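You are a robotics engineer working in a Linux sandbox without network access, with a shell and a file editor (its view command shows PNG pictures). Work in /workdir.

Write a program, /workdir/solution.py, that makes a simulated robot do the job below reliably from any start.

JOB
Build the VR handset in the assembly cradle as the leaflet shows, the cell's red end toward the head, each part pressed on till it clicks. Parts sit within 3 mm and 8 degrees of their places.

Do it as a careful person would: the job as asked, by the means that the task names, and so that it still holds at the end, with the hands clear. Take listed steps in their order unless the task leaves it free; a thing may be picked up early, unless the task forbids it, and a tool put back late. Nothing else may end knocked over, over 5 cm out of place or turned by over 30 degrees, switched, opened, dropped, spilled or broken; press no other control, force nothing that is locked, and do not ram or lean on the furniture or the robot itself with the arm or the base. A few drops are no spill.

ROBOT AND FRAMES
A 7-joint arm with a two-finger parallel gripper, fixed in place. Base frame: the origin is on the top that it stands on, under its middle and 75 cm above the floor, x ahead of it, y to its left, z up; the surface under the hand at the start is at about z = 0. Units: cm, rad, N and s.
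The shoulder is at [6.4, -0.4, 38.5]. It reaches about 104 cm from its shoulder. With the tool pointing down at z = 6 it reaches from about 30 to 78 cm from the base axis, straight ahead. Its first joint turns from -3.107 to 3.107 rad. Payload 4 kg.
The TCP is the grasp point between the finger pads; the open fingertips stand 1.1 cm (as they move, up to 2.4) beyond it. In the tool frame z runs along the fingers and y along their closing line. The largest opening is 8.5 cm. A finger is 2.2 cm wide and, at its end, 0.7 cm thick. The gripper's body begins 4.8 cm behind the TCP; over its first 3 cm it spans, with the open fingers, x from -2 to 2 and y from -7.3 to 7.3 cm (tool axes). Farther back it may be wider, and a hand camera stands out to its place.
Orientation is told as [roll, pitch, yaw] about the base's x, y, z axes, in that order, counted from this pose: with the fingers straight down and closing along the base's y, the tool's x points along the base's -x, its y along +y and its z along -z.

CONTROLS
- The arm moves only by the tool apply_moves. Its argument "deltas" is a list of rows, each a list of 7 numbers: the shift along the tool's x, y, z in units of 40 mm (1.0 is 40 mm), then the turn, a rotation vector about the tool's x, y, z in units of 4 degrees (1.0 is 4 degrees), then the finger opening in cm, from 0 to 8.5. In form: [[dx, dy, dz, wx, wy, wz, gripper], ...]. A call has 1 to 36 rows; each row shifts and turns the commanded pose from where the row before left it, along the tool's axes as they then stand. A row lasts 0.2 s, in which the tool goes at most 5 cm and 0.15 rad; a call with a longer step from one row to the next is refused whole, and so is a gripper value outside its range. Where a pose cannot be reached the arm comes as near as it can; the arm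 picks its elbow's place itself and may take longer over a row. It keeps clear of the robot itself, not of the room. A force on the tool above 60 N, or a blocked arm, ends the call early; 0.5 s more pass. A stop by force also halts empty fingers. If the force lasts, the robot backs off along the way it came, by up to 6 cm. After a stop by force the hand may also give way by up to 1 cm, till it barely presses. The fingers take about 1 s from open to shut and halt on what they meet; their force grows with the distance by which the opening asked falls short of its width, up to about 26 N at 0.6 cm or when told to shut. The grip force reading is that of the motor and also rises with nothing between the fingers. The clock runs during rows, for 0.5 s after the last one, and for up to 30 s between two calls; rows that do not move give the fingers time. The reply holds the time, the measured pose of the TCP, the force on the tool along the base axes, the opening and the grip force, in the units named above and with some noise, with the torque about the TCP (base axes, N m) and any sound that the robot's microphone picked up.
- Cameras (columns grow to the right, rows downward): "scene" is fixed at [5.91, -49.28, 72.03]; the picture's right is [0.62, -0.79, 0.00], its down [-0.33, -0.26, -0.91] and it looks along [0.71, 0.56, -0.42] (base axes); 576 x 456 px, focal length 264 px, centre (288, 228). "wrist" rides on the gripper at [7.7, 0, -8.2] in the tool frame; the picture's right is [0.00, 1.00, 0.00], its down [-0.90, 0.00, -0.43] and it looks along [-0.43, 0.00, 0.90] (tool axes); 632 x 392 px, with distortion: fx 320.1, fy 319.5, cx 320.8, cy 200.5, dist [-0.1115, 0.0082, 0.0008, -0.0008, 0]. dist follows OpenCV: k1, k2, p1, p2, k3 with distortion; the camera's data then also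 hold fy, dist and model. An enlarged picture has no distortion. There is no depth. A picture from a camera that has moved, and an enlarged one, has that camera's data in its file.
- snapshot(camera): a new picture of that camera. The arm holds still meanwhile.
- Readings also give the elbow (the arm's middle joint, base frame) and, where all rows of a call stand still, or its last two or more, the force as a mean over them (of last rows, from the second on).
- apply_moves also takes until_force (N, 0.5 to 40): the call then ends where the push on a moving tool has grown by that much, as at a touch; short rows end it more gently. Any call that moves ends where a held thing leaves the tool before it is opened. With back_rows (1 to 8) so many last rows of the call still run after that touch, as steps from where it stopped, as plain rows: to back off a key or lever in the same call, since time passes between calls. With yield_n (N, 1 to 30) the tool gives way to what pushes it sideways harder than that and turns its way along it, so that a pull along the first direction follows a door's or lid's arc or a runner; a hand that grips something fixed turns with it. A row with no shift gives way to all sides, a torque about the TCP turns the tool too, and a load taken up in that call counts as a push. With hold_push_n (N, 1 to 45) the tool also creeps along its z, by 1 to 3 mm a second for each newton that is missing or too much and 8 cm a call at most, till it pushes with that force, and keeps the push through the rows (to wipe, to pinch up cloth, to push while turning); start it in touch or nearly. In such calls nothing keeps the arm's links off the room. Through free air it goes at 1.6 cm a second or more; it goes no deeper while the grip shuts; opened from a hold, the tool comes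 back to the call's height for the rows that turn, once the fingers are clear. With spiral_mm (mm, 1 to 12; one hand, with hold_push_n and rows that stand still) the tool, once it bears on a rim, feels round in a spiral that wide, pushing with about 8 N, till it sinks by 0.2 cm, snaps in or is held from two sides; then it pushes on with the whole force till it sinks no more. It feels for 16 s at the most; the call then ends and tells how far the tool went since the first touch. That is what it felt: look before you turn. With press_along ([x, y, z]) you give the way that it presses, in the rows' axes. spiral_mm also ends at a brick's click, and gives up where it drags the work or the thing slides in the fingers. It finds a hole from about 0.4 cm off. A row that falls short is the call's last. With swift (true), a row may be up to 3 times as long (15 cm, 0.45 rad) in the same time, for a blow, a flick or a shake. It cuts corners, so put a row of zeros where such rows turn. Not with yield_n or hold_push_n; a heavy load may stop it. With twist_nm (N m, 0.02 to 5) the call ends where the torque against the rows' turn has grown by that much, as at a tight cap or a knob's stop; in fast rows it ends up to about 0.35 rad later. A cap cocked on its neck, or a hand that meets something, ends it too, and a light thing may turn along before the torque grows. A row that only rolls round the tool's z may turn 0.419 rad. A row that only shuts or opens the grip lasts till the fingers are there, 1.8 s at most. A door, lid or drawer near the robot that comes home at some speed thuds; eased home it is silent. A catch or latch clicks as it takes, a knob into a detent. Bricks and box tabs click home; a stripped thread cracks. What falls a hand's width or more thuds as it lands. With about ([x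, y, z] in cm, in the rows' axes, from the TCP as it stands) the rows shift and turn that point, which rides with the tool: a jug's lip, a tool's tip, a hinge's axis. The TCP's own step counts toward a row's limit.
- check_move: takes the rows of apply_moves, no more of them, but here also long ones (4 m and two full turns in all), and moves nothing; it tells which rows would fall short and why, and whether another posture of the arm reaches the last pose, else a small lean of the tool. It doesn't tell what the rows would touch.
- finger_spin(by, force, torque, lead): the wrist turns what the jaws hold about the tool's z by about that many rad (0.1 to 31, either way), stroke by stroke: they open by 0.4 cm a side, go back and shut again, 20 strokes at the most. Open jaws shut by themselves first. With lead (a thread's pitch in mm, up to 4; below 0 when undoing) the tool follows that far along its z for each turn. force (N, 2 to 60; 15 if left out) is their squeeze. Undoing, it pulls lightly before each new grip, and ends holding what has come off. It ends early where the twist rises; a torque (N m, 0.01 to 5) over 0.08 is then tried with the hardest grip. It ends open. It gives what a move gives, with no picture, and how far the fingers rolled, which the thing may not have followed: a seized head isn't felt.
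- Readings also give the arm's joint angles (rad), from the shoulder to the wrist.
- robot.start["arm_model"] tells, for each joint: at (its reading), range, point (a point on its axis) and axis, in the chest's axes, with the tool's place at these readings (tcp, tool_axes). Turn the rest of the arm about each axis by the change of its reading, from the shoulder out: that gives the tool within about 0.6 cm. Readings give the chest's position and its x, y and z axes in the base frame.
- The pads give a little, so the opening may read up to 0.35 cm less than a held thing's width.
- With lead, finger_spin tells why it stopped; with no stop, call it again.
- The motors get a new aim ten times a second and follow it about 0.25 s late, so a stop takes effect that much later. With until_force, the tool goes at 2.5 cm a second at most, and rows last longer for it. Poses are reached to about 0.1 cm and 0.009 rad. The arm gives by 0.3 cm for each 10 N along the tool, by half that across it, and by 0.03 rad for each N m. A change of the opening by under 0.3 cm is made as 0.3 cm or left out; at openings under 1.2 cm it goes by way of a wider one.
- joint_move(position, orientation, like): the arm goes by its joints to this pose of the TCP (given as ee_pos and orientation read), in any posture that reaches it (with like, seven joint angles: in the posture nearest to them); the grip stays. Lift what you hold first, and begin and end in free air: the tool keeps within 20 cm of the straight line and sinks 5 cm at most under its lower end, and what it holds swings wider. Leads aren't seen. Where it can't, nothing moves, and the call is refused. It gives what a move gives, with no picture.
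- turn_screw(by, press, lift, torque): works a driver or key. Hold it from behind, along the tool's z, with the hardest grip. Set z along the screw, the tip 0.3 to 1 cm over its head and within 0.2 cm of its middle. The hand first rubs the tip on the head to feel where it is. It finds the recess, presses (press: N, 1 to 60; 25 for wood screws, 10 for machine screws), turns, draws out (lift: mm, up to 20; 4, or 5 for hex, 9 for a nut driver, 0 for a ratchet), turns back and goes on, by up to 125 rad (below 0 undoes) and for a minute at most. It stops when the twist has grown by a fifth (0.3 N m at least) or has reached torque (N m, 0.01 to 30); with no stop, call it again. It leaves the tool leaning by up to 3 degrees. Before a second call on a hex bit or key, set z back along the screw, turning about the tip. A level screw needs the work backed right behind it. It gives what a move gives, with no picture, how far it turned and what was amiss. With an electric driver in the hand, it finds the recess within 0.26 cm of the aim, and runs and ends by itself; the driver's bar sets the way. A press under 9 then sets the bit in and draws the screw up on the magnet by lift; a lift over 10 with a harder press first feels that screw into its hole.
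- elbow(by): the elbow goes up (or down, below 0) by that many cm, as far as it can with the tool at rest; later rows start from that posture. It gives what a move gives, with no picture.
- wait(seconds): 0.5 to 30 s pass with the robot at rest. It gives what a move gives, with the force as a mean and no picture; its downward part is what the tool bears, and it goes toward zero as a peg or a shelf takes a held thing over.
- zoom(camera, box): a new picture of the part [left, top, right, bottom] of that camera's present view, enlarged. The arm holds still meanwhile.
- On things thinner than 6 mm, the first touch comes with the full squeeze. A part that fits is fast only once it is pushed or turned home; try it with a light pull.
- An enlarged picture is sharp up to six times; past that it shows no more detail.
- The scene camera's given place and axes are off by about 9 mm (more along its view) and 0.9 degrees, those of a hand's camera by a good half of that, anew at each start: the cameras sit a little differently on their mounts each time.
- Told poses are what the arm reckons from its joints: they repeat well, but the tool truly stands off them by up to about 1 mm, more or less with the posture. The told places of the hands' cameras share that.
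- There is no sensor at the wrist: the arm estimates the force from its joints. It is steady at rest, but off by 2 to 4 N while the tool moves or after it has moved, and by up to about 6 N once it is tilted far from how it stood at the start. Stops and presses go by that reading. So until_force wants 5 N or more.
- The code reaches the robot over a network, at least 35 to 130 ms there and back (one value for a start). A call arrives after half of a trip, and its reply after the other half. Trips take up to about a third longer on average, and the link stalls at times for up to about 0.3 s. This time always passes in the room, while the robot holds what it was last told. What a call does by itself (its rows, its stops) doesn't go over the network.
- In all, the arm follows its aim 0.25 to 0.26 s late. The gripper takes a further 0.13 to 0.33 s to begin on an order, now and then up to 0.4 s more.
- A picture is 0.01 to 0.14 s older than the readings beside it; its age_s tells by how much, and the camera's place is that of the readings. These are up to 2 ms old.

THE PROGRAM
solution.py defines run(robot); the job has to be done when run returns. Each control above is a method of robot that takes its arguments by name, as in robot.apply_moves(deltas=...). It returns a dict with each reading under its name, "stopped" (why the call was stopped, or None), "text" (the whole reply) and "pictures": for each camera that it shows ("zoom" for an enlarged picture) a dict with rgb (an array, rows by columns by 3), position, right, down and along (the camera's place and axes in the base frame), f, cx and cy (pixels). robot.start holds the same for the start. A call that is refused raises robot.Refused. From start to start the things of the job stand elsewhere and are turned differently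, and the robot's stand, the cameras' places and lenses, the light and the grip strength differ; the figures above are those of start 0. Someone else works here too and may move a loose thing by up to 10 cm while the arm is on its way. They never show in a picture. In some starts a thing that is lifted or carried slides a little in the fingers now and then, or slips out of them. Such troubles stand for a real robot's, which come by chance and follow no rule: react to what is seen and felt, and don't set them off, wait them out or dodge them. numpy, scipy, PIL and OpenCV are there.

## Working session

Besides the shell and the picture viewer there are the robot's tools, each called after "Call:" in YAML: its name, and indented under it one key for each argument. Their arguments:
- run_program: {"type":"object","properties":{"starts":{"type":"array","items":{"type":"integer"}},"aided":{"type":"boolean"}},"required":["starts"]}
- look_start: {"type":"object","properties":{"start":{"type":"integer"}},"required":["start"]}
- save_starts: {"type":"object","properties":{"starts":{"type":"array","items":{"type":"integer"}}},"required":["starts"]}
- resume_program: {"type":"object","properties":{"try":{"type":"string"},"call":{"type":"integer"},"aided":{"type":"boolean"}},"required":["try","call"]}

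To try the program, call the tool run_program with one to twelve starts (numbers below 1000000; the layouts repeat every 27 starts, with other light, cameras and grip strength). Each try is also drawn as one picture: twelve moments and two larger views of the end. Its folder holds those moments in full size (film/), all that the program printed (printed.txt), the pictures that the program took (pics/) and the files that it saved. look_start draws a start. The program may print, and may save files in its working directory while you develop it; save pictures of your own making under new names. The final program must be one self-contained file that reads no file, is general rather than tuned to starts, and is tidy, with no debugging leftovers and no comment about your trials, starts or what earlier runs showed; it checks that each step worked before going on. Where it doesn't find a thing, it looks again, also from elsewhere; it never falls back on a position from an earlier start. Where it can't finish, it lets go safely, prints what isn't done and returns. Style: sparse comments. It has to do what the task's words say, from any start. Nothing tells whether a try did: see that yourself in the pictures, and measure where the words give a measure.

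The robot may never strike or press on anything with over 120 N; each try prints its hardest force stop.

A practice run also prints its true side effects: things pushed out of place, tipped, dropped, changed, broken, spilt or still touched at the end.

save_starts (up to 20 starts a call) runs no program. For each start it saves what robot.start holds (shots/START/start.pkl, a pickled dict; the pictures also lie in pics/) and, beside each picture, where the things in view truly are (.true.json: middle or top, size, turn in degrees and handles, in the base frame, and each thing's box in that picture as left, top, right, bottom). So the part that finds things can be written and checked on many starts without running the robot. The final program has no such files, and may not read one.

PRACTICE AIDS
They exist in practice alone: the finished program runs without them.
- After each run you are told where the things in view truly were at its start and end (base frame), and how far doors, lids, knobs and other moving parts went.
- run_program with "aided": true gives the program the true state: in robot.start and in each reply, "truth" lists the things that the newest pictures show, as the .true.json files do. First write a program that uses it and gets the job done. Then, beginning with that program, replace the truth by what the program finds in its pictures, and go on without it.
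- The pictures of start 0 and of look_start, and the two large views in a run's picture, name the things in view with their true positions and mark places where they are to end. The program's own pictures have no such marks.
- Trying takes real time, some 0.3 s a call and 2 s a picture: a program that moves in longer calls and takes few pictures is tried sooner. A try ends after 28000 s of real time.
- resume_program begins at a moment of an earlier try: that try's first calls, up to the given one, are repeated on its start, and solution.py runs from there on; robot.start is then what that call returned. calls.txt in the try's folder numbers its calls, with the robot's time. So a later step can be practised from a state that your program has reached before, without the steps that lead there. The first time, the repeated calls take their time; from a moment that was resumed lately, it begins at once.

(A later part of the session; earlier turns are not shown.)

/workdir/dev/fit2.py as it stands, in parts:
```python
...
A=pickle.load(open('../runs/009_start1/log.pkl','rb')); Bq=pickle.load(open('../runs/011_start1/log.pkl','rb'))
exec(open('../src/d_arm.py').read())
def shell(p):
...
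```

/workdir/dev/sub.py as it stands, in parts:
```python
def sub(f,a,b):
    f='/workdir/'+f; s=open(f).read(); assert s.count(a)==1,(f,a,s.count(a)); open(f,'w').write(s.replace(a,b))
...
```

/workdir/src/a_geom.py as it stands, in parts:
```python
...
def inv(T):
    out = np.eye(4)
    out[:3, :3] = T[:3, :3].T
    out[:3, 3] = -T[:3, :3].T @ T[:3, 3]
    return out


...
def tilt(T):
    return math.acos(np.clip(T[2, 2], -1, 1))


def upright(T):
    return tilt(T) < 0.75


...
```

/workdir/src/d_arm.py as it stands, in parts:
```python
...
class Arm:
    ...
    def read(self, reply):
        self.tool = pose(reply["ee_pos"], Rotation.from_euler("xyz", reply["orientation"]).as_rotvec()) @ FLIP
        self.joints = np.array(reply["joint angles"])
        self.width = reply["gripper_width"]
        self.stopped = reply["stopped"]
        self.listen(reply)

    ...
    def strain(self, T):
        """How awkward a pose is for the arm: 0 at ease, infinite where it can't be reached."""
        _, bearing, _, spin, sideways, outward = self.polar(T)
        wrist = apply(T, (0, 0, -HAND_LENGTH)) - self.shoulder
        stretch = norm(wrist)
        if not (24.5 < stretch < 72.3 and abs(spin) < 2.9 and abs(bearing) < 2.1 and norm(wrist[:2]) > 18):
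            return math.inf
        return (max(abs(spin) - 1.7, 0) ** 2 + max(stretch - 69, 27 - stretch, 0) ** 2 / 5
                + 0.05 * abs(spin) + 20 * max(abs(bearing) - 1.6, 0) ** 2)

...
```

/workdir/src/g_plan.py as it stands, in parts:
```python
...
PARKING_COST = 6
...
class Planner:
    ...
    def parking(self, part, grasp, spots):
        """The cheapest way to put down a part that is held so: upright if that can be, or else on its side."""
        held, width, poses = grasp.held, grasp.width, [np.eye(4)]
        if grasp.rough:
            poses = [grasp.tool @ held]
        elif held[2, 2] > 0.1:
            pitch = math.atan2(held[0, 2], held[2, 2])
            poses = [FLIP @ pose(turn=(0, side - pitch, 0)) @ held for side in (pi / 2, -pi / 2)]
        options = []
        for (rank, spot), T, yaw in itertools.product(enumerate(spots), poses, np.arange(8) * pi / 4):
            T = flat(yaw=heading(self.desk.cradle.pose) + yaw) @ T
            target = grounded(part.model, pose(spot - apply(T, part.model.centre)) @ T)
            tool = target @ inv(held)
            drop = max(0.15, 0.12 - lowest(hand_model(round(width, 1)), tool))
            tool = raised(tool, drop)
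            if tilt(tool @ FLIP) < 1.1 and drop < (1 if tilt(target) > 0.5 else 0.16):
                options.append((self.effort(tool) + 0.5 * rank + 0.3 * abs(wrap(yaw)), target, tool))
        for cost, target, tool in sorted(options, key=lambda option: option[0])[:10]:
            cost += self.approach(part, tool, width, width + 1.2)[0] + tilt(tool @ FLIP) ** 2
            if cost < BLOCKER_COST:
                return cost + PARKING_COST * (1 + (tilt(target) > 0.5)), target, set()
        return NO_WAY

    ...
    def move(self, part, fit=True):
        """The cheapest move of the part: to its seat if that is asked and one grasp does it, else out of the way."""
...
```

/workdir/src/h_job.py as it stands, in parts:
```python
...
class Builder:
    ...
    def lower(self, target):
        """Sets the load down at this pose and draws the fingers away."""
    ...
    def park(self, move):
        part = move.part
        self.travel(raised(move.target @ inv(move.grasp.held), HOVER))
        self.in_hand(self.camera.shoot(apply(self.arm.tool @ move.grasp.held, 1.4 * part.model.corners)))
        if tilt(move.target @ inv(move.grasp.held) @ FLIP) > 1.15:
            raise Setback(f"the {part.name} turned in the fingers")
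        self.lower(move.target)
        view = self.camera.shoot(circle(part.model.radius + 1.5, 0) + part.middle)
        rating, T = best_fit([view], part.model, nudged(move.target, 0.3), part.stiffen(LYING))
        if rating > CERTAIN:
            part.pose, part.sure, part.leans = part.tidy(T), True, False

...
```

```bash
cd /workdir && python3 - <<'E'
exec(open('dev/sub.py').read())
sub('src/d_arm.py','''        return (max(abs(spin) - 1.7, 0) ** 2 + max(stretch''','''        roll = spin + abs(sideways) * math.atan2(sideways, outward + 0.35)
        return (max(abs(spin) - 1.7, abs(roll) - 1.7, 0) ** 2 + max(stretch''')
E
grep -E "MOVE|\*\*\*|park " runs/064_start92/trace.txt | cut -c1-170 | tail -22; cat src/f_desk.py
```

```text
  877 MOVE thumb cap park cost 12.6 open 3.3 blockers [] held [ 0.77  0.   -1.5  -0.   -1.7   0.  ]
  892 park at [43.92 -0.74  5.46  1.52  0.13 -0.01] j [-0.97  0.89 -0.2   1.89  0.07  0.37  1.56]
  899 park #139 thumb cap 0.64 [ 38.03 -29.97   0.9 ] y43.7 t90.0 d [-0.   -0.03 -0.05 -0.   -0.01  0.  ]
  908 MOVE thumb cap park cost 12.6 open 3.3 blockers [] held [ 0.77  0.   -1.5  -0.   -1.7  -0.  ]
  924 park at [43.91 -0.74  5.44  1.53  0.13 -0.  ] j [-1.    0.9  -0.25  1.88  0.17  0.39  1.47]
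  930 park #145 thumb cap 0.69 [ 38.01 -30.01   0.9 ] y42.1 t90.0 d [-0.   -0.02 -0.09  0.   -0.01  0.  ]
  939 MOVE thumb cap park cost 12.6 open 3.3 blockers [] held [ 0.77  0.   -1.5  -0.   -1.7  -0.  ]
  954 park at [43.94 -0.74  5.52  1.52  0.13 -0.  ] j [-1.03  0.91 -0.29  1.87  0.26  0.4   1.4 ]
  960 park #151 thumb cap 0.61 [ 38.06 -29.95   0.9 ] y40.1 t90.0 d [-0.   -0.02 -0.02  0.   -0.    0.  ]
  969 MOVE thumb cap park cost 12.6 open 3.3 blockers [] held [ 0.77  0.   -1.5  -0.   -1.7  -0.  ]
  983 park at [43.87 -0.74  5.45  1.52  0.13 -0.01] j [-1.05  0.92 -0.33  1.88  0.32  0.4   1.34]
  989 park #157 thumb cap 0.66 [ 38.05 -30.01   0.9 ] y43.8 t90.0 d [-0.    0.02 -0.07 -0.   -0.01  0.  ]
  998 MOVE thumb cap park cost 12.6 open 3.3 blockers [] held [ 0.77 -0.   -1.5   0.   -1.7  -0.  ]
  1013 park at [43.93 -0.74  5.48  1.53  0.14 -0.  ] j [-1.08  0.93 -0.37  1.87  0.4   0.42  1.28]
  1020 park #163 thumb cap 0.63 [ 38.11 -29.98   0.9 ] y50.9 t90.0 d [-0.    0.04 -0.01 -0.   -0.   -0.  ]
  1029 MOVE thumb cap park cost 12.6 open 3.3 blockers [] held [ 0.77  0.   -1.5  -0.   -1.71  0.  ]
  1045 park at [43.89 -0.74  5.47  1.53  0.13 -0.01] j [-1.11  0.93 -0.41  1.88  0.48  0.42  1.2 ]
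  1051 park #169 thumb cap 0.63 [ 38.1  -30.08   0.9 ] y43.3 t90.0 d [-0.    0.1  -0.08 -0.   -0.    0.  ]
  1061 MOVE thumb cap park cost 12.6 open 3.3 blockers [] held [ 0.77 -0.   -1.51 -0.   -1.7   0.  ]
  1078 park at [43.94 -0.74  5.44  1.52  0.13 -0.01] j [-1.13  0.94 -0.44  1.87  0.54  0.44  1.14]
  1084 park #175 thumb cap 0.64 [ 38.02 -30.05   0.9 ] y40.9 t90.0 d [-0.    0.02 -0.12  0.   -0.    0.  ]
  1084 *** Stopped, as the thumb cap would not go in. Not fitted: thumb cap, cell, battery cover.


# ---------------------------------------------------------------- what is on the desk

LYING = (0.5, 0.5, 0.02, 0.002, 0.002, 0.15)
LEANING = (0.5, 0.5, 0.5, 0.2, 0.2, 0.2)


class Thing:
    """Something with a shape, which looks the same again after a turn by `period`."""

    def __init__(self, name, shape, step, period=2 * pi, margin=0.06):
        self.name, self.shape, self.period, self.margin = name, shape, period, margin
        self.model = Model(*shape(), step)
        self.tall = self.model.half[2] > 3
        self.pose = None

    @property
    def middle(self):
        return apply(self.pose, self.model.centre)

    def encloses(self, point):
        return (abs(apply(inv(self.pose), point) - self.model.centre) < self.model.half + (0, 0, 1)).all()


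@dataclass
class Grip:
    """Where the fingertips go on a part. Only a firm grip serves to fit it; in a rough one it may turn."""
    x: float
    y: float
    z: float
    yaw: float
    width: float
    cost: float = 0.0
    firm: bool = True
    rough: bool = False


class Part(Thing):
    """A part with its seat in the cradle, the force of its click, its grips and its spots to press on."""

    def __init__(self, name, shape, step, period, seat, click, grips, tops, falls=()):
        super().__init__(name, shape, step, period)
        self.seat, self.click, self.grips, self.tops = flat(*seat), click, grips, tops
        self.stances = [grounded(self.model, pose(turn=(0, pitch, 0)) @ pose(-self.model.centre)) for pitch in (0, *falls)]
        self.rolls = shape is cell_shape
        self.drop = 0.75 * self.rolls  # the fingers have no room in the battery bay
        self.swerve = 0.6 * (shape is cover_shape)  # it has to pass close by the face plate
        self.proof = 0.64 if self.model.plain else 0.5
        self.sure = self.leans = self.fitted = False
        self.presses = 0

    def tidy(self, T):
        """The plainest of the poses that look alike."""
        if self.rolls:
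            return T @ pose(self.model.centre, (-math.atan2(T[2, 1], T[2, 2]), 0, 0)) @ pose(-self.model.centre)
        if self.period == 0 and tilt(T) > 0.1:
            return T @ flat(yaw=math.atan2(T[2, 1], T[2, 0]))
        return T

    def stiffen(self, spread):
        """The spread for a fit, less the turn that a round part doesn't show."""
        return spread if self.period else (*spread[:5], 0.001)

    def squeezed(self, held, width):
        """The ways that the part may look between the fingers, which can flatten the rubber cap."""
        yield self.model
        if self.shape is cap_shape and width < 1.7:
            squash = inv(held) @ np.diag([1, width / 1.78, 1, 1]) @ held
            yield Model([Solid(solid.colour, apply(squash, solid.points)) for solid in self.model.solids], step=0.12)

    def alike(self, T):
        return [T @ flat(yaw=yaw) for yaw in np.arange(0, 6.28, self.period or pi / 4)]


def round_grips(z, width, count, shifts=(0,), firm=9):
    return [Grip(s * math.cos(yaw), s * math.sin(yaw), z, yaw, width, s * s, abs(s) < firm)
            for yaw in np.arange(count) * pi / count for s in shifts]


def handset_parts():
    """The parts in the leaflet's order."""
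    def key(name, y):
        return Part(name, key_shape, 0.12, pi / 2, (-3.55, y, 2.4), 11, round_grips(0.9, 1.3, 2, (0, 0.45, -0.45)),
                    round_grips(1.9, 0, 2), (pi / 2, pi))

    return [
        Part("lower shell", shell_shape, 0.2, 2 * pi, (0, 0, 0.6), 0,
             [Grip(-0.3, 0, 0.6, 0, 3.6), Grip(-2.75, 0, 1.0, 0, 5.8, 0.5), Grip(2.5, 0, 0.5, 0, 3.6, 1),
              Grip(-4.65, 0, 0.4, 0, 5.8, 1, False), Grip(5, 0, 0.3, 0, 3.6, 3, False)], [], (pi,)),
        Part("circuit board", board_shape, 0.2, 2 * pi, (-4.65, 0, 1.8), 14,
             [Grip(1.1, 0, 0.65, 0, 2.7), *(Grip(1.1, y, 0.65, pi / 2, 0.7, 1, False) for y in (1, -1))],
             [Grip(-0.6, 0, 0.46, pi / 2, 0)]),
        Part("stick module", module_shape, 0.12, pi / 2, (-5.65, 0, 2.02), 18, round_grips(0.45, 1.6, 2, (0, 0.45, -0.45)),
             round_grips(2.39, 0, 2), (pi / 2,)),
        key("first key", 1), key("second key", -1),
        Part("face plate", plate_shape, 0.2, 2 * pi, (-4.65, 0, 1.9), 21, round_grips(0.7, 5.8, 2, (0, 1.4, -1.4), 1),
             [Grip(0, 0, 1.8, 0, 4.1)], (pi,)),
        Part("thumb cap", cap_shape, 0.12, 0, (-5.65, 0, 3.85), 11, round_grips(0.7, 1.8, 6), round_grips(1.56, 0, 2),
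             (1.15, pi / 2, pi)),
        Part("cell", cell_shape, 0.2, 2 * pi, (2.75, 0, 1.45), 7,
             [Grip(x, 0, 0.28, 0, 1.38, abs(x), abs(x) < 1.1) for x in (0, 1, -1, 1.8, -1.8)], [Grip(0, 0, 1.38, 0, 0)]),
        Part("battery cover", cover_shape, 0.2, 2 * pi, (2.93, 0, 1.87), 19,
             [Grip(x, 0, 0.65, 0, 3.6, abs(x), abs(x) < 1.1) for x in (0, 1, -1, 2.5, -2.5)], round_grips(1.47, 0, 2), (pi,)),
    ]


class Desk:
    """What is known of the things on the desk, and the room that they leave the hand."""

    def __init__(self):
        self.parts = handset_parts()
        self.shell, self.board = self.parts[:2]
        self.caution = 1.0
        self.cradle = Thing("cradle", cradle_shape, 0.3)
        self.rest = Thing("parts rest", rest_shape, 0.3, margin=0.15)
        self.pedestal = Thing("pedestal", pedestal_shape, 1, margin=0.8)
        self.pedestal.pose = np.eye(4)
        self.backdrop = Thing("backdrop", backdrop_shape, 1, margin=0.7)
        self.fixtures = [Thing("leaflet", leaflet_shape, 0.4, 0.7, 0.7), Thing("binders", binders_shape, 0.4, 0.3, 0.7),
                         Thing("stand", stand_shape, 0.4, 0, 0.6)]

    def things(self, but=()):
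        loose = [part for part in self.parts[1:] if not part.fitted]
        known = (self.pedestal, self.backdrop, *self.fixtures, self.cradle, self.rest, self.shell, *loose)
        return [thing for thing in known if thing.pose is not None and thing not in but]

    def loose(self, but):
        return [part for part in self.parts if part is not but and part.pose is not None and not part.fitted]

    def screens(self, *low):
        """The tall things and these low ones, which may hide others, each with the doubt about its place."""
        return [(thing.model, thing.pose, 0.3 if thing.tall else 0.05) for thing in self.things()
                if thing.tall or thing in low]

    def handset(self):
        return [self.shell] * self.shell.fitted

    def room(self, model, T, but=()):
        """For each thing near the model, the room that is left beyond its margin; None stands for the desk top."""
        gaps = {thing: gap(model, T, thing.model, thing.pose) - self.caution * thing.margin for thing in self.things(but)}
        return {**gaps, None: lowest(model, T) - 0.1}

    def venture(self):
        """Narrows the margins, where they have left no way."""
        self.caution = max(0.6 * self.caution, 0.2)

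    def map_fixtures(self, views):
        frame = self.cradle.pose
        for thing in self.fixtures:
            others, starts = self.screens(), []
            height = thing.model.points[:, 2].min()
            for view, aside in itertools.product(views, (-22, 0, 22)):
                tile = frame @ flat(apply(inv(frame), view.eye)[0] + aside, 10)
                ground = Ground(view, tile, (max(thing.model.half[0] + 8, 24), 30), others, height)
                starts += [T for _, T in ground.search(thing.model, [flat(yaw=-thing.period / 2)], [thing.period], 2)]
            fits = [best_fit(views, thing.model, [T], (2, 2, *LYING[2:]), (2, 1.5, 1, 0.6, 0.4, 0.25), others)
                    for T in starts]
            _, thing.pose = top(
                (rating ** 2 * sum(len(view.expected(thing.model, T, others)[0]) for view in views), T)
                for rating, T in fits
                if rating > 0.3 and not any(other.encloses(T[:3, 3]) for other in self.things() if other.tall))
        self.backdrop.pose = frame

    def recognise(self, view, thing, near, stances, height=0.0):
        """The best rating and pose of a thing lying about there, at this height."""
        ground = Ground(view, flat(*near), [thing.model.radius + 1.8] * 2, self.screens(), height)
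        starts = [T for stance in stances
                  for _, T in ground.search(thing.model, [raised(stance, height)], [self.turn(thing, stance)], 2)
                  if not self.is_twin(thing, T)]
        return best_fit([view], thing.model, starts, LYING, (0.4, 0.3, 0.2, 0.12, 0.08), self.screens(*self.handset()))

    def seat_fits(self, view, part, seat):
        """Ratings and poses of a part that lies more or less deep in its seat."""
        spread, others = part.stiffen((0.2, 0.2, 0.02, 0.02, 0.02, 0.05)), self.screens(self.cradle, *self.handset())
        heights = (0, 0.2, 0.4, 0.6) if part.click else (0,)
        return [best_fit([view], part.model, [raised(seat, z)], spread, others=others) for z in heights]

    def triangulate(self, views, part, starts):
        """The best rating and pose of a part that may lean or lie on something, seen from several sides."""
        model, others, reaches = part.model, self.screens(*self.handset()), (0.5, 0.35, 0.25, 0.18, 0.12, 0.1)

        def rocked(T):
            pivot = pose(apply(T, model.centre))
            tipped = [pivot @ pose(turn=turn) @ inv(pivot) @ T for turn in circle(0.3, 0, n=4)]
            rating, T = best_fit(views, model, [T, *tipped], LEANING, reaches, others)
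            return (rating - 0.06 * (not upright(T))) * self.plausible(part, T), T

        rating, T = top(map(rocked, starts))
        for _ in range(2):
            rating, T = top([(rating, T), rocked(T)])
        alike = [grounded(model, start) for start in starts if abs(tilt(start) - tilt(part.tidy(T))) < 0.3]
        level = best_fit(views, model, alike, LYING, reaches, others)
        if alike and level[0] > rating - 0.06 and self.lies_free(part, level[1], -0.15):
            return level
        if rating > 0.2:
            half_hidden = best_fit(views, model, [T], LEANING, reaches[2:], self.screens(*self.things([part])))
            rating, T = top([(rating, T), half_hidden])
        return rating, raised(T, max(-lowest(model, T), 0))

    def plausible(self, part, T):
        """Whether the part at this pose neither floats nor is sunk into the handset."""
        room = min((gap(part.model, T, thing.model, thing.pose) for thing in self.handset()), default=3)
        column = apply(T, part.model.centre) + np.outer(np.arange(0, 3, 0.1), (0, 0, 1))
        sunk = room < -0.3 or any(thing.model.nearest(apply(inv(thing.pose), column)) < -0.05 for thing in self.handset())
        may_cover = upright(T) and (part.model.radius > 3 or T[2, 3] > part.seat[2, 3] - 0.3)
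        return (may_cover or not sunk) and (room < 0.4 or lowest(part.model, T) < 2.5)

    def height_at(self, point, radius):
        """How high the low things within this radius of a point reach."""
        wires = np.vstack([apply(thing.pose, thing.model.wires) for thing in self.things() if not thing.tall])
        return wires[norm((wires - point)[:, :2]) < radius + 4, 2].max(initial=0)

    @staticmethod
    def turn(thing, stance):
        return thing.period if abs(stance[2, 2]) > 0.99 else 2 * pi

    def sightings(self, grounds, thing, stances):
        """Where the thing seems to lie in these patches, best first."""
        turns, height = [self.turn(thing, stance) for stance in stances], grounds[0].height
        rough = ranked((score, ground.view, T) for ground in grounds
                       for score, T in ground.search(thing.model, [raised(T, height) for T in stances], turns, 4))[:8]
        fits = [self.recognise(view, thing, apply(T, thing.model.centre), stances, height)
                for score, view, T in rough if score > max(0.05, 0.3 * rough[0][0])]
        return ranked((rating * (0.6 if self.taken(thing, T) else 1), T) for rating, T in fits
                      if rating > 0.1 and not self.is_twin(thing, T))

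    def hints(self, view, spot, part):
        """Rated points at which the part may lie, on the desk round a spot or on the handset."""
        grounds = [Ground(view, flat(*spot, heading(view.tool)), (16, 22), self.screens())]
        if self.shell.fitted and view.inside(view.project(apply(self.shell.pose, self.shell.model.corners))).any():
            grounds += [Ground(view, self.shell.pose, (11, 7), self.screens(), z) for z in (1.1, 2.3, 3.7)]
        return [(rating, apply(T, part.model.centre))
                for ground in grounds for rating, T in self.sightings([ground], part, part.stances)]

    def taken(self, thing, T):
        """Whether a small thing at this pose would lie inside another."""
        others = [other for other in self.things([thing, *self.handset()]) if not other.tall]
        return thing.model.radius < 2 and any(other.encloses(apply(T, thing.model.centre)) for other in others)

    def is_twin(self, thing, T):
        middle = apply(T, thing.model.centre)
        twins = [part for part in self.parts if part.shape is thing.shape and part is not thing and part.pose is not None]
        return any(norm((twin.middle - middle)[:2]) < 1.1 for twin in twins)

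    def map_parts(self, grounds):
        for thing in sorted([self.rest, *self.parts], key=lambda thing: -thing.model.radius):
            for rating, T in self.sightings(grounds, thing, [np.eye(4)])[:1]:
                thing.pose, thing.sure = T, rating > 0.45
        for part in self.parts:
            part.sure = part.sure and self.lies_free(part, part.pose)

    def lies_free(self, part, T, least=0.2):
        return all(room > least for thing, room in self.room(part.model, T, [part, *self.fixtures]).items() if thing)

    def host(self, part):
        """The loose part in which this one is caught, as only the thin board can be."""
        if part is self.board:
            for other in self.loose(part):
                if other.model.radius > part.model.radius and gap(part.model, part.pose, other.model, other.pose) < -0.14:
                    return other
        return None

    def seat_under(self, part, T):
        """The part's seat, if at this pose it lies in it."""
        for seat in part.alike(self.cradle.pose @ part.seat):
            miss = inv(seat) @ T
            most = (0.35, 1.0, 0.2) if part.click else (0.22, 0.2, 0.025)
            if norm(miss[:2, 3]) < most[0] and miss[2, 3] < most[1] and tilt(miss) < most[2]:
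                if abs(heading(miss)) < most[2] or not part.period:
                    return seat
        return None

    def join(self, part, seat):
        """Counts the part as fitted, and from now on as one piece with the shell."""
        part.fitted, part.pose = True, seat
        solids, loops = self.shell.shape()
        for other in self.parts[1:]:
            if other.fitted:
                place, (own_solids, own_loops) = inv(self.shell.seat) @ other.seat, other.shape()
                solids += [Solid(None, apply(place, solid.points), edges=solid.edges) for solid in own_solids]
                loops += [apply(place, loop) for loop in own_loops]
        self.shell.model = Model(solids, loops, 0.17)
```

```bash
cd /workdir && python3 - <<'E'
exec(open('dev/sub.py').read())
sub('src/g_plan.py','return cost + PARKING_COST * (1 + (tilt(target) > 0.5)), target, set()','return cost + PARKING_COST * (1 if upright(target) else 3), target, set()')
sub('src/h_job.py','''        self.lower(move.target)
        view =''','''        if not upright(move.target):
            self.planner.failed.append(move.target @ inv(move.grasp.held))
        self.lower(move.target)
        view =''')
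E
dev/build.sh src/*.py dev/z_debug.py
```

```text
(no output)
```

Call:
run_program:
  starts: [100,101,102,103,104,105,107,108,109,110,111,112]

```text
start 100: the program ran to its end; ended at 320 s after 197 calls; force stops 0; side effects: none; picture: runs/065_start100/film.png
truly, at the start (base frame, cm): lower shell middle [55.9, 8.1, 1.0], turned -110.0 degrees; circuit board middle [23.4, 13.3, 0.7], turned -51.0 degrees; stick module middle [29.2, 30.0, 1.2], turned -19.0 degrees; square key middle [-3.3, 33.3, 1.0], turned 93.0 degrees; square key middle [22.0, 35.6, 1.0], turned -134.0 degrees; face plate middle [35.6, 4.8, 0.9], turned 145.0 degrees; thumb cap middle [50.3, 29.8, 0.8], turned 6.0 degrees; battery cell middle [32.1, 15.2, 0.7], turned -117.0 degrees; battery cover middle [49.4, 19.9, 0.8], turned -177.0 degrees
truly, at the end (base frame, cm): lower shell middle [35.2, 23.5, 1.6], turned 0.0 degrees; circuit board middle [30.6, 23.5, 2.5], turned 0.0 degrees; square key middle [31.7, 24.5, 3.4], turned 0.0 degrees; square key middle [31.7, 22.5, 3.4], turned 0.0 degrees; face plate middle [30.6, 23.5, 2.8], turned -1.0 degrees; thumb cap middle [29.6, 23.5, 4.6], turned 96.0 degrees; battery cover middle [38.2, 23.5, 2.7], turned 0.0 degrees; leaflet middle [50.9, 40.5, 14.2], turned 0.0 degrees; parts rest middle [11.5, 16.5, 0.8], turned 0.0 degrees; blue binder middle [76.5, 23.5, 9.2], turned 0.0 degrees; green binder middle [80.9, 23.5, 9.2], turned 0.0 degrees
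truly, parts that move: right black folder cover flap turns from 0 (shut) to 180 (open) degrees: -0 at the start, -0 to -0 on the way, -0 at the end
The handset is built.
cpu 31

start 101: the program ran to its end; ended at 314 s after 198 calls; force stops 0; side effects: none; picture: runs/065_start101/film.png
truly, at the start (base frame, cm): lower shell middle [65.0, 33.5, 1.0], turned 6.0 degrees; circuit board middle [34.0, 35.6, 0.7], turned -114.0 degrees; stick module middle [50.1, 18.8, 1.2], turned 9.0 degrees; square key middle [34.8, 13.0, 1.0], turned 116.0 degrees; face plate middle [48.1, 9.7, 0.9], turned -138.0 degrees; thumb cap middle [66.1, 23.3, 0.8], turned 39.0 degrees; battery cell middle [31.9, 31.5, 0.7], turned -36.0 degrees; battery cover middle [63.3, 10.2, 0.8], turned 142.0 degrees
truly, at the end (base frame, cm): lower shell middle [45.2, 28.5, 1.6], turned -1.0 degrees; circuit board middle [40.5, 28.5, 2.5], turned 0.0 degrees; stick module middle [39.5, 28.5, 3.2], turned 0.0 degrees; square key middle [41.6, 29.5, 3.4], turned -90.0 degrees; square key middle [41.6, 27.5, 3.4], turned 180.0 degrees; face plate middle [40.5, 28.5, 2.8], turned 0.0 degrees; thumb cap middle [39.5, 28.5, 4.6], turned 39.0 degrees; battery cover middle [48.1, 28.5, 2.7], turned -1.0 degrees; leaflet middle [61.7, 45.9, 14.2], turned 1.0 degrees; parts rest middle [21.5, 26.4, 0.8], turned 37.0 degrees; blue binder middle [86.5, 28.5, 9.2], turned 0.0 degrees
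The handset is built.
cpu 31

start 102: the program ran to its end; ended at 274 s after 186 calls; force stops 0; side effects: none; picture: runs/065_start102/film.png
truly, at the start (base frame, cm): lower shell middle [69.6, 14.9, 1.0], turned 6.0 degrees; circuit board middle [53.8, 8.0, 0.7], turned 152.0 degrees; stick module middle [17.3, 20.5, 1.2], turned 2.0 degrees; square key middle [23.2, 31.8, 1.0], turned -150.0 degrees; square key middle [42.7, 4.4, 1.0], turned -29.0 degrees; face plate middle [45.8, 11.1, 0.9], turned 10.0 degrees; thumb cap middle [43.8, 29.1, 0.8], turned -20.0 degrees; battery cell middle [35.6, 4.1, 0.7], turned -37.0 degrees; battery cover middle [72.5, 28.2, 0.8], turned -72.0 degrees; leaflet middle [67.0, 40.8, 14.2], turned 0.0 degrees; parts rest middle [26.5, 16.5, 0.8], turned 0.0 degrees; ballpoint pen middle [28.6, 69.1, 6.4], turned -180.0 degrees; ballpoint pen middle [28.7, 71.5, 6.4], turned 180.0 degrees; pen pot middle [29.5, 70.0, 4.9], turned 180.0 degrees
truly, at the end (base frame, cm): lower shell middle [50.2, 23.5, 1.6], turned 0.0 degrees; circuit board middle [45.6, 23.5, 2.5], turned 0.0 degrees; stick module middle [44.6, 23.5, 3.2], turned 0.0 degrees; square key middle [46.7, 22.5, 3.4], turned -180.0 degrees; square key middle [46.7, 24.5, 3.4], turned 0.0 degrees; face plate middle [45.6, 23.5, 2.8], turned 0.0 degrees; thumb cap middle [44.6, 23.5, 4.6], turned -109.0 degrees; battery cover middle [53.2, 23.5, 2.7], turned 0.0 degrees; leaflet middle [67.0, 40.8, 14.2], turned 0.0 degrees; parts rest middle [26.5, 16.5, 0.8], turned 0.0 degrees; blue binder middle [91.5, 23.5, 9.2], turned 0.0 degrees
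The handset is built.
cpu 27

start 103: the program ran to its end; ended at 321 s after 207 calls; force stops 0; side effects: none; picture: runs/065_start103/film.png
truly, at the start (base frame, cm): lower shell middle [71.0, 0.2, 1.0], turned -127.0 degrees; circuit board middle [47.6, 19.6, 1.3], turned -53.0 degrees; square key middle [31.6, 14.6, 1.0], turned 12.0 degrees; square key middle [31.7, 26.6, 1.0], turned 174.0 degrees; face plate middle [56.2, 7.4, 0.9], turned -38.0 degrees; thumb cap middle [40.0, 8.1, 0.8], turned -41.0 degrees; battery cell middle [36.9, 6.0, 0.7], turned -179.0 degrees; battery cover middle [67.7, 15.0, 0.8], turned -107.0 degrees; leaflet middle [54.6, 36.4, 14.2], turned -5.0 degrees; ballpoint pen middle [23.6, 64.1, 6.4], turned -180.0 degrees; label printer plug middle [4.5, 51.5, 3.2], turned -180.0 degrees; ballpoint pen middle [23.7, 66.5, 6.4], turned 180.0 degrees; pen pot middle [24.5, 65.0, 4.9], turned 180.0 degrees; charging tray plug middle [-6.5, 51.5, 3.2], turned -180.0 degrees; parts rest middle [30.0, -1.5, 0.8], turned 1.0 degrees; right black folder cover flap middle [45.3, 70.0, 1.0], turned to -0.0 degrees (shut 0.0, open 180.0)
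truly, at the end (base frame, cm): lower shell middle [45.1, 18.5, 1.6], turned 0.0 degrees; circuit board middle [40.5, 18.5, 2.5], turned 0.0 degrees; stick module middle [39.5, 18.5, 3.2], turned 0.0 degrees; square key middle [41.6, 19.5, 3.4], turned 0.0 degrees; square key middle [41.6, 17.5, 3.4], turned -180.0 degrees; face plate middle [40.5, 18.5, 2.8], turned 0.0 degrees; thumb cap middle [39.5, 18.5, 4.6], turned -86.0 degrees; battery cover middle [48.0, 18.5, 2.7], turned 0.0 degrees; leaflet middle [54.6, 36.4, 14.2], turned -5.0 degrees; parts rest middle [30.0, -1.5, 0.8], turned 1.0 degrees; blue binder middle [86.5, 18.5, 9.2], turned 0.0 degrees
truly, parts that move: right black folder cover flap turns from 0 (shut) to 180 (open) degrees: -0 at the start, -0 to -0 on the way, -0 at the end
The handset is built.
cpu 35

start 104: the program ran to its end; ended at 296 s after 209 calls; force stops 0; side effects: none; picture: runs/065_start104/film.png
truly, at the start (base frame, cm): lower shell middle [60.4, 3.8, 1.0], turned -13.0 degrees; circuit board middle [39.3, 27.6, 1.0], turned -2.0 degrees; stick module middle [36.7, 12.0, 1.2], turned -65.0 degrees; square key middle [51.4, 13.9, 1.0], turned 163.0 degrees; square key middle [48.8, 10.1, 1.0], turned 124.0 degrees; face plate middle [69.9, 19.8, 0.9], turned -178.0 degrees; thumb cap middle [58.3, 17.6, 0.8], turned -125.0 degrees; battery cell middle [18.3, 25.6, 0.7], turned 41.0 degrees; battery cover middle [78.7, 23.5, 0.8], turned 87.0 degrees; parts rest middle [26.5, 16.5, 0.8], turned 0.0 degrees; leaflet middle [64.5, 41.1, 14.2], turned 2.0 degrees
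truly, at the end (base frame, cm): lower shell middle [50.2, 23.5, 1.6], turned 0.0 degrees; circuit board middle [45.5, 23.5, 2.5], turned 0.0 degrees; stick module middle [44.5, 23.5, 3.2], turned -90.0 degrees; square key middle [46.6, 24.5, 3.4], turned 180.0 degrees; square key middle [46.6, 22.5, 3.4], turned -180.0 degrees; face plate middle [45.5, 23.5, 2.8], turned 0.0 degrees; thumb cap middle [44.5, 23.5, 4.6], turned 145.0 degrees; battery cover middle [53.1, 23.5, 2.7], turned 0.0 degrees; leaflet middle [64.5, 41.1, 14.2], turned 2.0 degrees; parts rest middle [26.5, 16.5, 0.8], turned 0.0 degrees; blue binder middle [91.5, 23.5, 9.2], turned 0.0 degrees
The handset is built.
cpu 32

start 105: the program ran to its end; ended at 429 s after 276 calls; force stops 0; side effects: none; picture: runs/065_start105/film.png
truly, at the start (base frame, cm): lower shell middle [63.2, 9.4, 1.0], turned 14.0 degrees; circuit board middle [55.3, 24.9, 1.8], turned 126.0 degrees; stick module middle [37.0, 38.5, 1.2], turned -44.0 degrees; square key middle [44.1, 9.5, 1.0], turned -28.0 degrees; square key middle [39.2, 24.1, 1.0], turned 175.0 degrees; face plate middle [46.6, 19.0, 0.9], turned 9.0 degrees; battery cell middle [25.7, 39.1, 0.7], turned 143.0 degrees; battery cover middle [66.6, 21.5, 0.8], turned 19.0 degrees; leaflet middle [64.1, 42.9, 14.2], turned -4.0 degrees; parts rest middle [26.5, 21.5, 0.8], turned 0.0 degrees
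truly, at the end (base frame, cm): lower shell middle [50.2, 28.5, 1.6], turned 0.0 degrees; circuit board middle [45.6, 28.5, 2.5], turned 0.0 degrees; stick module middle [44.6, 28.5, 3.2], turned -90.0 degrees; square key middle [46.7, 29.5, 3.4], turned 0.0 degrees; square key middle [46.7, 27.5, 3.4], turned -90.0 degrees; face plate middle [45.6, 28.5, 2.8], turned 0.0 degrees; thumb cap middle [44.6, 28.5, 4.6], turned 5.0 degrees; battery cover middle [53.1, 28.5, 2.7], turned 0.0 degrees; leaflet middle [64.1, 42.9, 14.2], turned -4.0 degrees; parts rest middle [26.5, 21.5, 0.8], turned 0.0 degrees; blue binder middle [91.5, 28.5, 9.2], turned 0.0 degrees
truly, parts that move: right black folder cover flap turns from 0 (shut) to 180 (open) degrees: -0 at the start, -0 to -0 on the way, -0 at the end; printer lid turns from 0 (shut) to 105 (open) degrees: -0 at the start, -0 to -0 on the way, -0 at the end
cell: the cell is not where it was
The handset is built.
cpu 41

start 107: the program ran to its end; ended at 4798 s after 2010 calls; force stops 0; side effects: none; picture: runs/065_start107/film.png
truly, at the start (base frame, cm): lower shell middle [65.7, -3.6, 1.0], turned 133.0 degrees; circuit board middle [14.9, 27.5, 0.7], turned 84.0 degrees; square key middle [47.3, 10.9, 1.0], turned 88.0 degrees; face plate middle [72.4, 17.1, 0.9], turned 34.0 degrees; battery cell middle [43.0, 17.2, 1.3], turned -135.0 degrees; battery cover middle [81.2, -0.5, 0.8], turned -121.0 degrees; leaflet middle [62.0, 37.2, 14.2], turned 0.0 degrees; parts rest middle [26.5, 11.5, 0.8], turned 0.0 degrees; blue binder middle [91.5, 18.5, 9.2], turned 0.0 degrees
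truly, at the end (base frame, cm): lower shell middle [60.1, -5.7, 7.6], turned 91.0 degrees; circuit board middle [14.9, 27.5, 0.7], turned 84.0 degrees; stick module middle [32.7, 27.1, 1.2], turned -160.0 degrees; square key middle [36.1, 21.7, 1.0], turned 55.0 degrees; square key middle [47.3, 10.9, 1.0], turned 88.0 degrees; face plate middle [72.4, 17.1, 0.9], turned 34.0 degrees; battery cell middle [43.5, 2.5, 0.7], turned -90.0 degrees; battery cover middle [81.2, -0.5, 0.8], turned -121.0 degrees; leaflet middle [62.0, 37.2, 14.2], turned 0.0 degrees; parts rest middle [26.5, 11.5, 0.8], turned 0.0 degrees; blue binder middle [91.5, 18.5, 9.2], turned 0.0 degrees; green binder middle [95.9, 18.5, 9.2], turned 0.0 degrees
lower shell: the lower shell is not where it was
lower shell: the lower shell is not where it was
lower shell: no way to take the lower shell
lower shell: no way to take the lower shell
lower shell: the lower shell is not where it was
lower shell: the lower shell is not where it was
lower shell: no way to take the lower shell
lower shell: no way to take the lower shell
lower shell: no way to take the lower shell
lower shell: no way to take the lower shell
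lower shell: no way to take the lower shell
lower shell: no way to take the lower shell
lower shell: the lower shell is not where it was
lower shell: the lower shell is not where it was
lower shell: the lower shell is not where it was
lower shell: no way to take the lower shell
lower shell: no way to take the lower shell
Stopped, as the lower shell is nowhere to be seen. Not fitted: lower shell,
cpu 1641

start 108: the program ran to its end; ended at 336 s after 209 calls; force stops 0; side effects: none; picture: runs/065_start108/film.png
truly, at the start (base frame, cm): lower shell middle [64.8, 1.1, 1.0], turned 111.0 degrees; circuit board middle [31.7, 34.1, 0.7], turned -29.0 degrees; stick module middle [26.1, 17.4, 1.2], turned 17.0 degrees; square key middle [50.0, 22.9, 1.0], turned 96.0 degrees; square key middle [21.3, 19.2, 1.0], turned 159.0 degrees; face plate middle [28.6, 27.5, 0.9], turned 22.0 degrees; thumb cap middle [42.0, 1.9, 0.8], turned 65.0 degrees; battery cell middle [45.0, 9.1, 0.7], turned -131.0 degrees; battery cover middle [74.2, 13.2, 0.8], turned 92.0 degrees; leaflet middle [57.6, 36.1, 14.2], turned -3.0 degrees; blue binder middle [81.5, 18.5, 9.2], turned 0.0 degrees; green binder middle [85.9, 18.5, 9.2], turned 0.0 degrees; orange binder middle [90.3, 18.5, 9.2], turned 0.0 degrees; red binder middle [94.7, 18.5, 9.2], turned 0.0 degrees
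truly, at the end (base frame, cm): lower shell middle [40.1, 18.4, 1.6], turned 0.0 degrees; circuit board middle [35.4, 18.4, 2.5], turned 0.0 degrees; stick module middle [34.4, 18.4, 3.2], turned 0.0 degrees; square key middle [36.5, 17.4, 3.4], turned 179.0 degrees; square key middle [36.5, 19.4, 3.4], turned 90.0 degrees; face plate middle [35.4, 18.4, 2.8], turned 0.0 degrees; thumb cap middle [34.4, 18.4, 4.6], turned 65.0 degrees; battery cover middle [43.0, 18.5, 2.7], turned 0.0 degrees; leaflet middle [57.6, 36.1, 14.2], turned -3.0 degrees; parts rest middle [16.5, 11.5, 0.8], turned 0.0 degrees; blue binder middle [81.5, 18.5, 9.2], turned 0.0 degrees
truly, parts that move: right black folder cover flap turns from 0 (shut) to 180 (open) degrees: -0 at the start, -0 to -0 on the way, -0 at the end
battery cover: the battery cover is not where it was
The handset is built.
cpu 36

start 109: the program ran to its end; ended at 297 s after 197 calls; force stops 0; side effects: none; picture: runs/065_start109/film.png
truly, at the start (base frame, cm): lower shell middle [78.1, 16.9, 1.0], turned 23.0 degrees; circuit board middle [50.2, 5.6, 0.7], turned 43.0 degrees; stick module middle [18.1, 24.0, 1.2], turned 175.0 degrees; square key middle [41.5, -2.3, 1.0], turned 15.0 degrees; square key middle [34.0, -5.1, 1.0], turned 19.0 degrees; face plate middle [52.4, -5.8, 0.9], turned 24.0 degrees; battery cell middle [41.5, 5.0, 0.7], turned -31.0 degrees; battery cover middle [71.0, -3.8, 0.8], turned 160.0 degrees; ballpoint pen middle [28.6, 59.1, 6.4], turned -180.0 degrees; ballpoint pen middle [28.7, 61.5, 6.4], turned 180.0 degrees; pen pot middle [29.5, 60.0, 4.9], turned 180.0 degrees; label printer plug middle [9.5, 46.5, 3.2], turned 180.0 degrees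; label printer cord middle [10.9, 56.1, 1.6]; leaflet middle [67.6, 30.6, 14.2], turned 1.0 degrees; right black folder cover flap middle [50.3, 64.9, 1.0], turned to -0.0 degrees (shut 0.0, open 180.0); printer lid middle [16.5, 69.9, 8.3], turned to -0.0 degrees (shut 0.0, open 105.0)
truly, at the end (base frame, cm): lower shell middle [50.1, 13.4, 1.6], turned 0.0 degrees; circuit board middle [45.5, 13.4, 2.5], turned 0.0 degrees; stick module middle [44.5, 13.4, 3.2], turned -180.0 degrees; square key middle [46.6, 12.4, 3.4], turned 90.0 degrees; square key middle [46.6, 14.4, 3.4], turned 0.0 degrees; face plate middle [45.5, 13.4, 2.8], turned 0.0 degrees; thumb cap middle [44.5, 13.4, 4.6], turned 55.0 degrees; battery cover middle [53.1, 13.4, 2.7], turned 0.0 degrees; leaflet middle [67.6, 30.6, 14.2], turned 1.0 degrees; parts rest middle [26.5, 6.5, 0.8], turned 0.0 degrees; blue binder middle [91.5, 13.5, 9.2], turned 0.0 degrees
truly, parts that move: right black folder cover flap turns from 0 (shut) to 180 (open) degrees: -0 at the start, -0 to -0 on the way, -0 at the end; printer lid turns from 0 (shut) to 105 (open) degrees: -0 at the start, -0 to -0 on the way, -0 at the end
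lower shell: the lower shell is not where it was
The handset is built.
cpu 36

start 110: the program ran to its end; ended at 279 s after 187 calls; force stops 0; side effects: none; picture: runs/065_start110/film.png
truly, at the start (base frame, cm): lower shell middle [53.1, -2.3, 1.0], turned -5.0 degrees; circuit board middle [39.6, 17.1, 1.0], turned -56.0 degrees; stick module middle [24.5, 27.0, 1.2], turned 8.0 degrees; square key middle [23.0, 23.2, 1.0], turned -101.0 degrees; square key middle [27.0, 33.1, 1.0], turned -150.0 degrees; face plate middle [25.5, 3.7, 0.9], turned -41.0 degrees; thumb cap middle [36.7, -0.9, 0.8], turned 49.0 degrees; battery cell middle [12.0, 30.6, 0.7], turned 5.0 degrees; battery cover middle [66.1, 20.8, 0.8], turned -93.0 degrees; blue binder middle [81.5, 23.5, 9.2], turned 0.0 degrees; green binder middle [85.9, 23.5, 9.2], turned 0.0 degrees
truly, at the end (base frame, cm): lower shell middle [40.1, 23.5, 1.6], turned 0.0 degrees; circuit board middle [35.5, 23.5, 2.5], turned 0.0 degrees; stick module middle [34.5, 23.5, 3.2], turned 0.0 degrees; square key middle [36.6, 22.5, 3.4], turned -90.0 degrees; square key middle [36.6, 24.5, 3.4], turned -90.0 degrees; face plate middle [35.5, 23.5, 2.8], turned 0.0 degrees; thumb cap middle [34.5, 23.5, 4.6], turned 48.0 degrees; battery cover middle [43.1, 23.5, 2.7], turned 0.0 degrees; leaflet middle [57.1, 41.5, 14.2], turned -1.0 degrees; parts rest middle [16.5, 16.5, 0.8], turned 0.0 degrees; blue binder middle [81.5, 23.5, 9.2], turned 0.0 degrees
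The handset is built.
cpu 32

start 111: the program ran to its end; ended at 315 s after 209 calls; force stops 0; side effects: none; picture: runs/065_start111/film.png
truly, at the start (base frame, cm): lower shell middle [64.6, 12.1, 1.0], turned 99.0 degrees; circuit board middle [40.1, 11.8, 0.7], turned -89.0 degrees; stick module middle [16.5, 28.8, 1.2], turned 40.0 degrees; square key middle [34.2, 32.7, 1.0], turned 85.0 degrees; face plate middle [31.7, 7.9, 0.9], turned -11.0 degrees; thumb cap middle [55.1, 15.9, 0.8], turned 170.0 degrees; battery cell middle [32.3, 39.2, 0.7], turned 131.0 degrees; battery cover middle [63.3, 29.2, 0.8], turned -107.0 degrees; parts rest middle [21.5, 21.5, 0.8], turned 0.0 degrees; leaflet middle [59.2, 46.1, 14.2], turned 1.0 degrees
truly, at the end (base frame, cm): lower shell middle [45.1, 28.4, 1.6], turned 0.0 degrees; circuit board middle [40.5, 28.4, 2.5], turned 0.0 degrees; stick module middle [39.5, 28.4, 3.2], turned 1.0 degrees; square key middle [41.6, 29.4, 3.4], turned 90.0 degrees; square key middle [41.6, 27.4, 3.4], turned 180.0 degrees; face plate middle [40.5, 28.4, 2.8], turned 0.0 degrees; thumb cap middle [39.5, 28.4, 4.6], turned 167.0 degrees; battery cover middle [48.0, 28.4, 2.7], turned 0.0 degrees; leaflet middle [59.2, 46.1, 14.2], turned 1.0 degrees; parts rest middle [21.5, 21.5, 0.8], turned 0.0 degrees; blue binder middle [86.5, 28.5, 9.2], turned 0.0 degrees
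truly, parts that move: right black folder cover flap turns from 0 (shut) to 180 (open) degrees: -0 at the start, -0 to -0 on the way, -0 at the end
The handset is built.
cpu 30

start 112: the program ran to its end; ended at 396 s after 246 calls; force stops 0; side effects: none; picture: runs/065_start112/film.png
truly, at the start (base frame, cm): lower shell middle [54.8, 3.3, 1.0], turned -54.0 degrees; circuit board middle [19.9, 30.8, 1.6], turned 149.0 degrees; stick module middle [36.2, 31.6, 1.2], turned 103.0 degrees; square key middle [4.4, 22.1, 1.0], turned 70.0 degrees; square key middle [28.4, 32.0, 1.0], turned -85.0 degrees; face plate middle [25.8, 14.4, 0.9], turned -113.0 degrees; battery cell middle [37.4, 13.8, 0.7], turned -36.0 degrees; battery cover middle [58.4, 25.7, 0.8], turned -161.0 degrees; leaflet middle [52.7, 41.0, 14.2], turned -2.0 degrees; ballpoint pen middle [13.6, 69.1, 6.4], turned -180.0 degrees; pen pot middle [14.5, 70.0, 4.9], turned 180.0 degrees; ballpoint pen middle [13.7, 71.5, 6.4], turned 180.0 degrees; right black folder cover flap middle [35.3, 75.0, 1.0], turned to -0.0 degrees (shut 0.0, open 180.0); clip folder middle [35.6, 75.0, 1.0], turned -172.0 degrees; parts rest middle [11.5, 16.5, 0.8], turned 0.0 degrees
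truly, at the end (base frame, cm): lower shell middle [35.2, 23.5, 1.6], turned 0.0 degrees; circuit board middle [30.6, 23.6, 2.5], turned 0.0 degrees; square key middle [31.7, 22.6, 3.4], turned 90.0 degrees; square key middle [31.7, 24.6, 3.4], turned -90.0 degrees; face plate middle [30.6, 23.6, 2.8], turned 0.0 degrees; thumb cap middle [29.6, 23.6, 4.6], turned -110.0 degrees; battery cover middle [38.1, 23.5, 2.7], turned 0.0 degrees; leaflet middle [52.7, 41.0, 14.2], turned -2.0 degrees; parts rest middle [11.5, 16.5, 0.8], turned 0.0 degrees; blue binder middle [76.5, 23.5, 9.2], turned 0.0 degrees; green binder middle [80.9, 23.5, 9.2], turned 0.0 degrees
truly, parts that move: right black folder cover flap turns from 0 (shut) to 180 (open) degrees: -0 at the start, -0 to -0 on the way, -0 at the end
lower shell: the lower shell is not where it was
The handset is built.
cpu 45
```

```bash
cd /workdir; grep -vE "map_fixtures|sight| at \[" runs/065_start107/trace.txt | cut -c1-170 | head -60
```

```text
  30 cal [50.16 18.51  0.  ] y-0.1 t0.0 [-0.    0.17  0.46 -0.25  0.02 -0.27] 1.0006
  30 fixtures [array([12.04, 18.87]), array([41.35, -0.07]), array([-20.17,  26.45])]
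  47 recognise #14 cell 0.59 [42.99 17.32 -0.02] y-135.0 t0.0
  47 recognise #14 cell 0.59 [42.99 17.32 -0.02] y-135.0 t0.0
  47 recognise #14 cell 0.91 [43.03 17.19  0.68] y-135.3 t0.0
  47 recognise #14 cell 0.58 [43.05 17.06  1.38] y-135.1 t0.0
  47 recognise #14 cell 0.48 [43.08 16.94  2.08] y-135.1 t0.0
  47 seat_fits #14 cell 0.00 [52.91 18.51  1.45] y-0.1 t0.0 d [ 0.  0.  0. -0.  0. -0.]
  47 seat_fits #14 cell 0.00 [52.91 18.51  1.65] y-0.1 t0.0 d [-0.  0. -0. -0.  0. -0.]
  47 seat_fits #14 cell 0.00 [52.91 18.51  1.85] y-0.1 t0.0 d [-0.  0.  0.  0.  0. -0.]
  47 seat_fits #14 cell 0.00 [52.91 18.51  2.05] y-0.1 t0.0 d [-0. -0. -0. -0. -0.  0.]
  51 triangulate #15 cell 0.94 [43.2  17.07  0.63] y-135.6 t18.6
  51 MOVE cell park cost 8.5 open 2.9 blockers [] held [-1.8  0.  -2.7  0.   0.   0. ]
  58 aim_grasp #16 cell 0.83 [42.98 17.19  0.6 ] y-135.2 t0.5 d [ 0.06 -0.02  0.   -0.   -0.17  0.35]
  61 pick feel left 0.09 z3.29 F[-2.1, 0.2, 0.8] w2.89 g0.0 
  63 set_grip z3.29 F[-2.1, 0.1, 0.8] w1.4 g39.7    
  66 in_hand #17 cell 0.67 slip [ 0.06 -0.01 -0.06 -0.    0.21  0.22]
  70 lower feel left 0.17 z2.72 F[-1.5, -0.1, 4.4] w1.4 g39.8 
  71 set_grip z2.72 F[-1.0, 0.8, -0.2] w2.65 g0.1    
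  73 park #18 cell 0.38 [43.76  2.5  -0.02] y-89.9 t0.0 d [ 0.02 -0.38 -0.    0.   -0.    0.14]
  73 MOVE lower shell fit cost 0.6 open 5.1 blockers [] held [-0.3   0.   -2.89 -0.   -0.   -3.14]
  77 aim_grasp #19 lower shell 0.02 [65.7  -3.79 -0.  ] y129.9 t0.0 d [-0.16  0.13 -0.   -0.    0.   -2.66]
  77 *** lower shell: the lower shell is not where it was
  83 recognise #21 lower shell 0.26 [59.97 -5.    0.  ] y127.4 t0.0
  83 recognise #21 lower shell 0.26 [59.97 -5.    0.  ] y127.4 t0.0
  83 recognise #21 lower shell 0.38 [59.89 -5.08  0.69] y128.8 t0.0
  83 recognise #21 lower shell 0.22 [60.06 -5.17  1.9 ] y131.8 t180.0
  83 recognise #21 lower shell 0.25 [59.91 -4.99  2.6 ] y131.4 t180.0
  83 seat_fits #21 lower shell 0.00 [50.16 18.51  0.6 ] y-0.1 t0.0 d [0. 0. 0. 0. 0. 0.]
  88 triangulate #22 lower shell 0.86 [60.03 -5.38  1.91] y129.3 t179.2
  88 MOVE lower shell park cost 21.7 open 5.1 blockers [] held [ 0.15 -0.01 -0.82 -3.03 -0.01 -0.77]
  104 aim_grasp #23 lower shell 0.83 [60.02 -5.34  1.89] y129.3 t179.0 d [ 0.04  0.02  0.02 -0.3   0.88 -0.03]
  107 pick feel left 0.05 z2.68 F[-3.6, -0.7, -1.1] w5.12 g0.1 
  109 set_grip z2.67 F[-2.6, -0.9, -1.8] w3.59 g39.6    
  117 in_hand #24 lower shell 0.83 slip [-0.01  0.    0.15  0.01  0.5  -0.03]
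  121 lower feel left 0.08 z7.84 F[2.6, -1.1, 0.2] w3.59 g39.8 
  122 set_grip z7.83 F[2.4, -1.2, -0.4] w4.81 g0.0    
  124 park #25 lower shell 0.83 [60.13 -6.48  7.56] y-103.0 t90.0 d [ 0.01 -0.01 -0.03 -0.03  0.01 -0.  ]
  124 MOVE lower shell park cost 10.3 open 5.1 blockers [] held [ 4.2  -0.    3.23  0.   -1.07 -0.  ]
  142 aim_grasp #26 lower shell 0.08 [60.13 -6.38  7.56] y63.5 t90.0 d [ 0.01 -0.    0.11 -0.13 -0.01  0.  ]
  142 *** lower shell: the lower shell is not where it was
  149 seat_fits #28 lower shell 0.00 [50.16 18.51  0.6 ] y-0.1 t0.0 d [0. 0. 0. 0. 0. 0.]
  151 seat_fits #29 lower shell 0.00 [50.16 18.51  0.6 ] y-0.1 t0.0 d [0. 0. 0. 0. 0. 0.]
  153 seat_fits #30 lower shell 0.00 [50.16 18.51  0.6 ] y-0.1 t0.0 d [0. 0. 0. 0. 0. 0.]
  163 recognise #33 lower shell 0.75 [68.6  14.52  1.9 ] y-145.7 t180.0
  163 recognise #33 lower shell 0.20 [68.28 14.3   0.  ] y-145.6 t0.0
  163 recognise #33 lower shell 0.19 [68.68 14.36  1.4 ] y-145.8 t0.0
  163 recognise #33 lower shell 0.20 [68.72 14.31  2.09] y-146.0 t0.0
  163 recognise #33 lower shell 0.75 [68.6  14.52  1.9 ] y-145.7 t180.0
  163 recognise #33 lower shell 0.42 [68.65 14.42  2.6 ] y-145.6 t180.0
  163 recognise #33 lower shell 0.44 [68.7  14.33  3.3 ] y-145.7 t180.0
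  163 recognise #33 lower shell 0.41 [68.49 14.63  4.  ] y-145.7 t180.0
  163 seat_fits #33 lower shell 0.01 [50.2 18.5  0.6] y-0.5 t0.2 d [ 0.04 -0.01 -0.   -0.03  0.15 -0.44]
  168 triangulate #34 lower shell 0.43 [68.59 14.52  1.95] y-145.6 t179.5
  181 recognise #37 lower shell 0.41 [82.78  2.06  1.9 ] y-121.3 t180.0
  181 recognise #37 lower shell 0.16 [82.89  2.26 -0.01] y-121.4 t0.0
  181 recognise #37 lower shell 0.19 [82.79  2.04  0.7 ] y-121.3 t0.0
  181 recognise #37 lower shell 0.20 [82.57  2.16  1.4 ] y-121.1 t0.0
  181 recognise #37 lower shell 0.22 [82.56  1.58  2.1 ] y-121.2 t0.0
  181 recognise #37 lower shell 0.41 [82.78  2.06  1.9 ] y-121.3 t180.0
```

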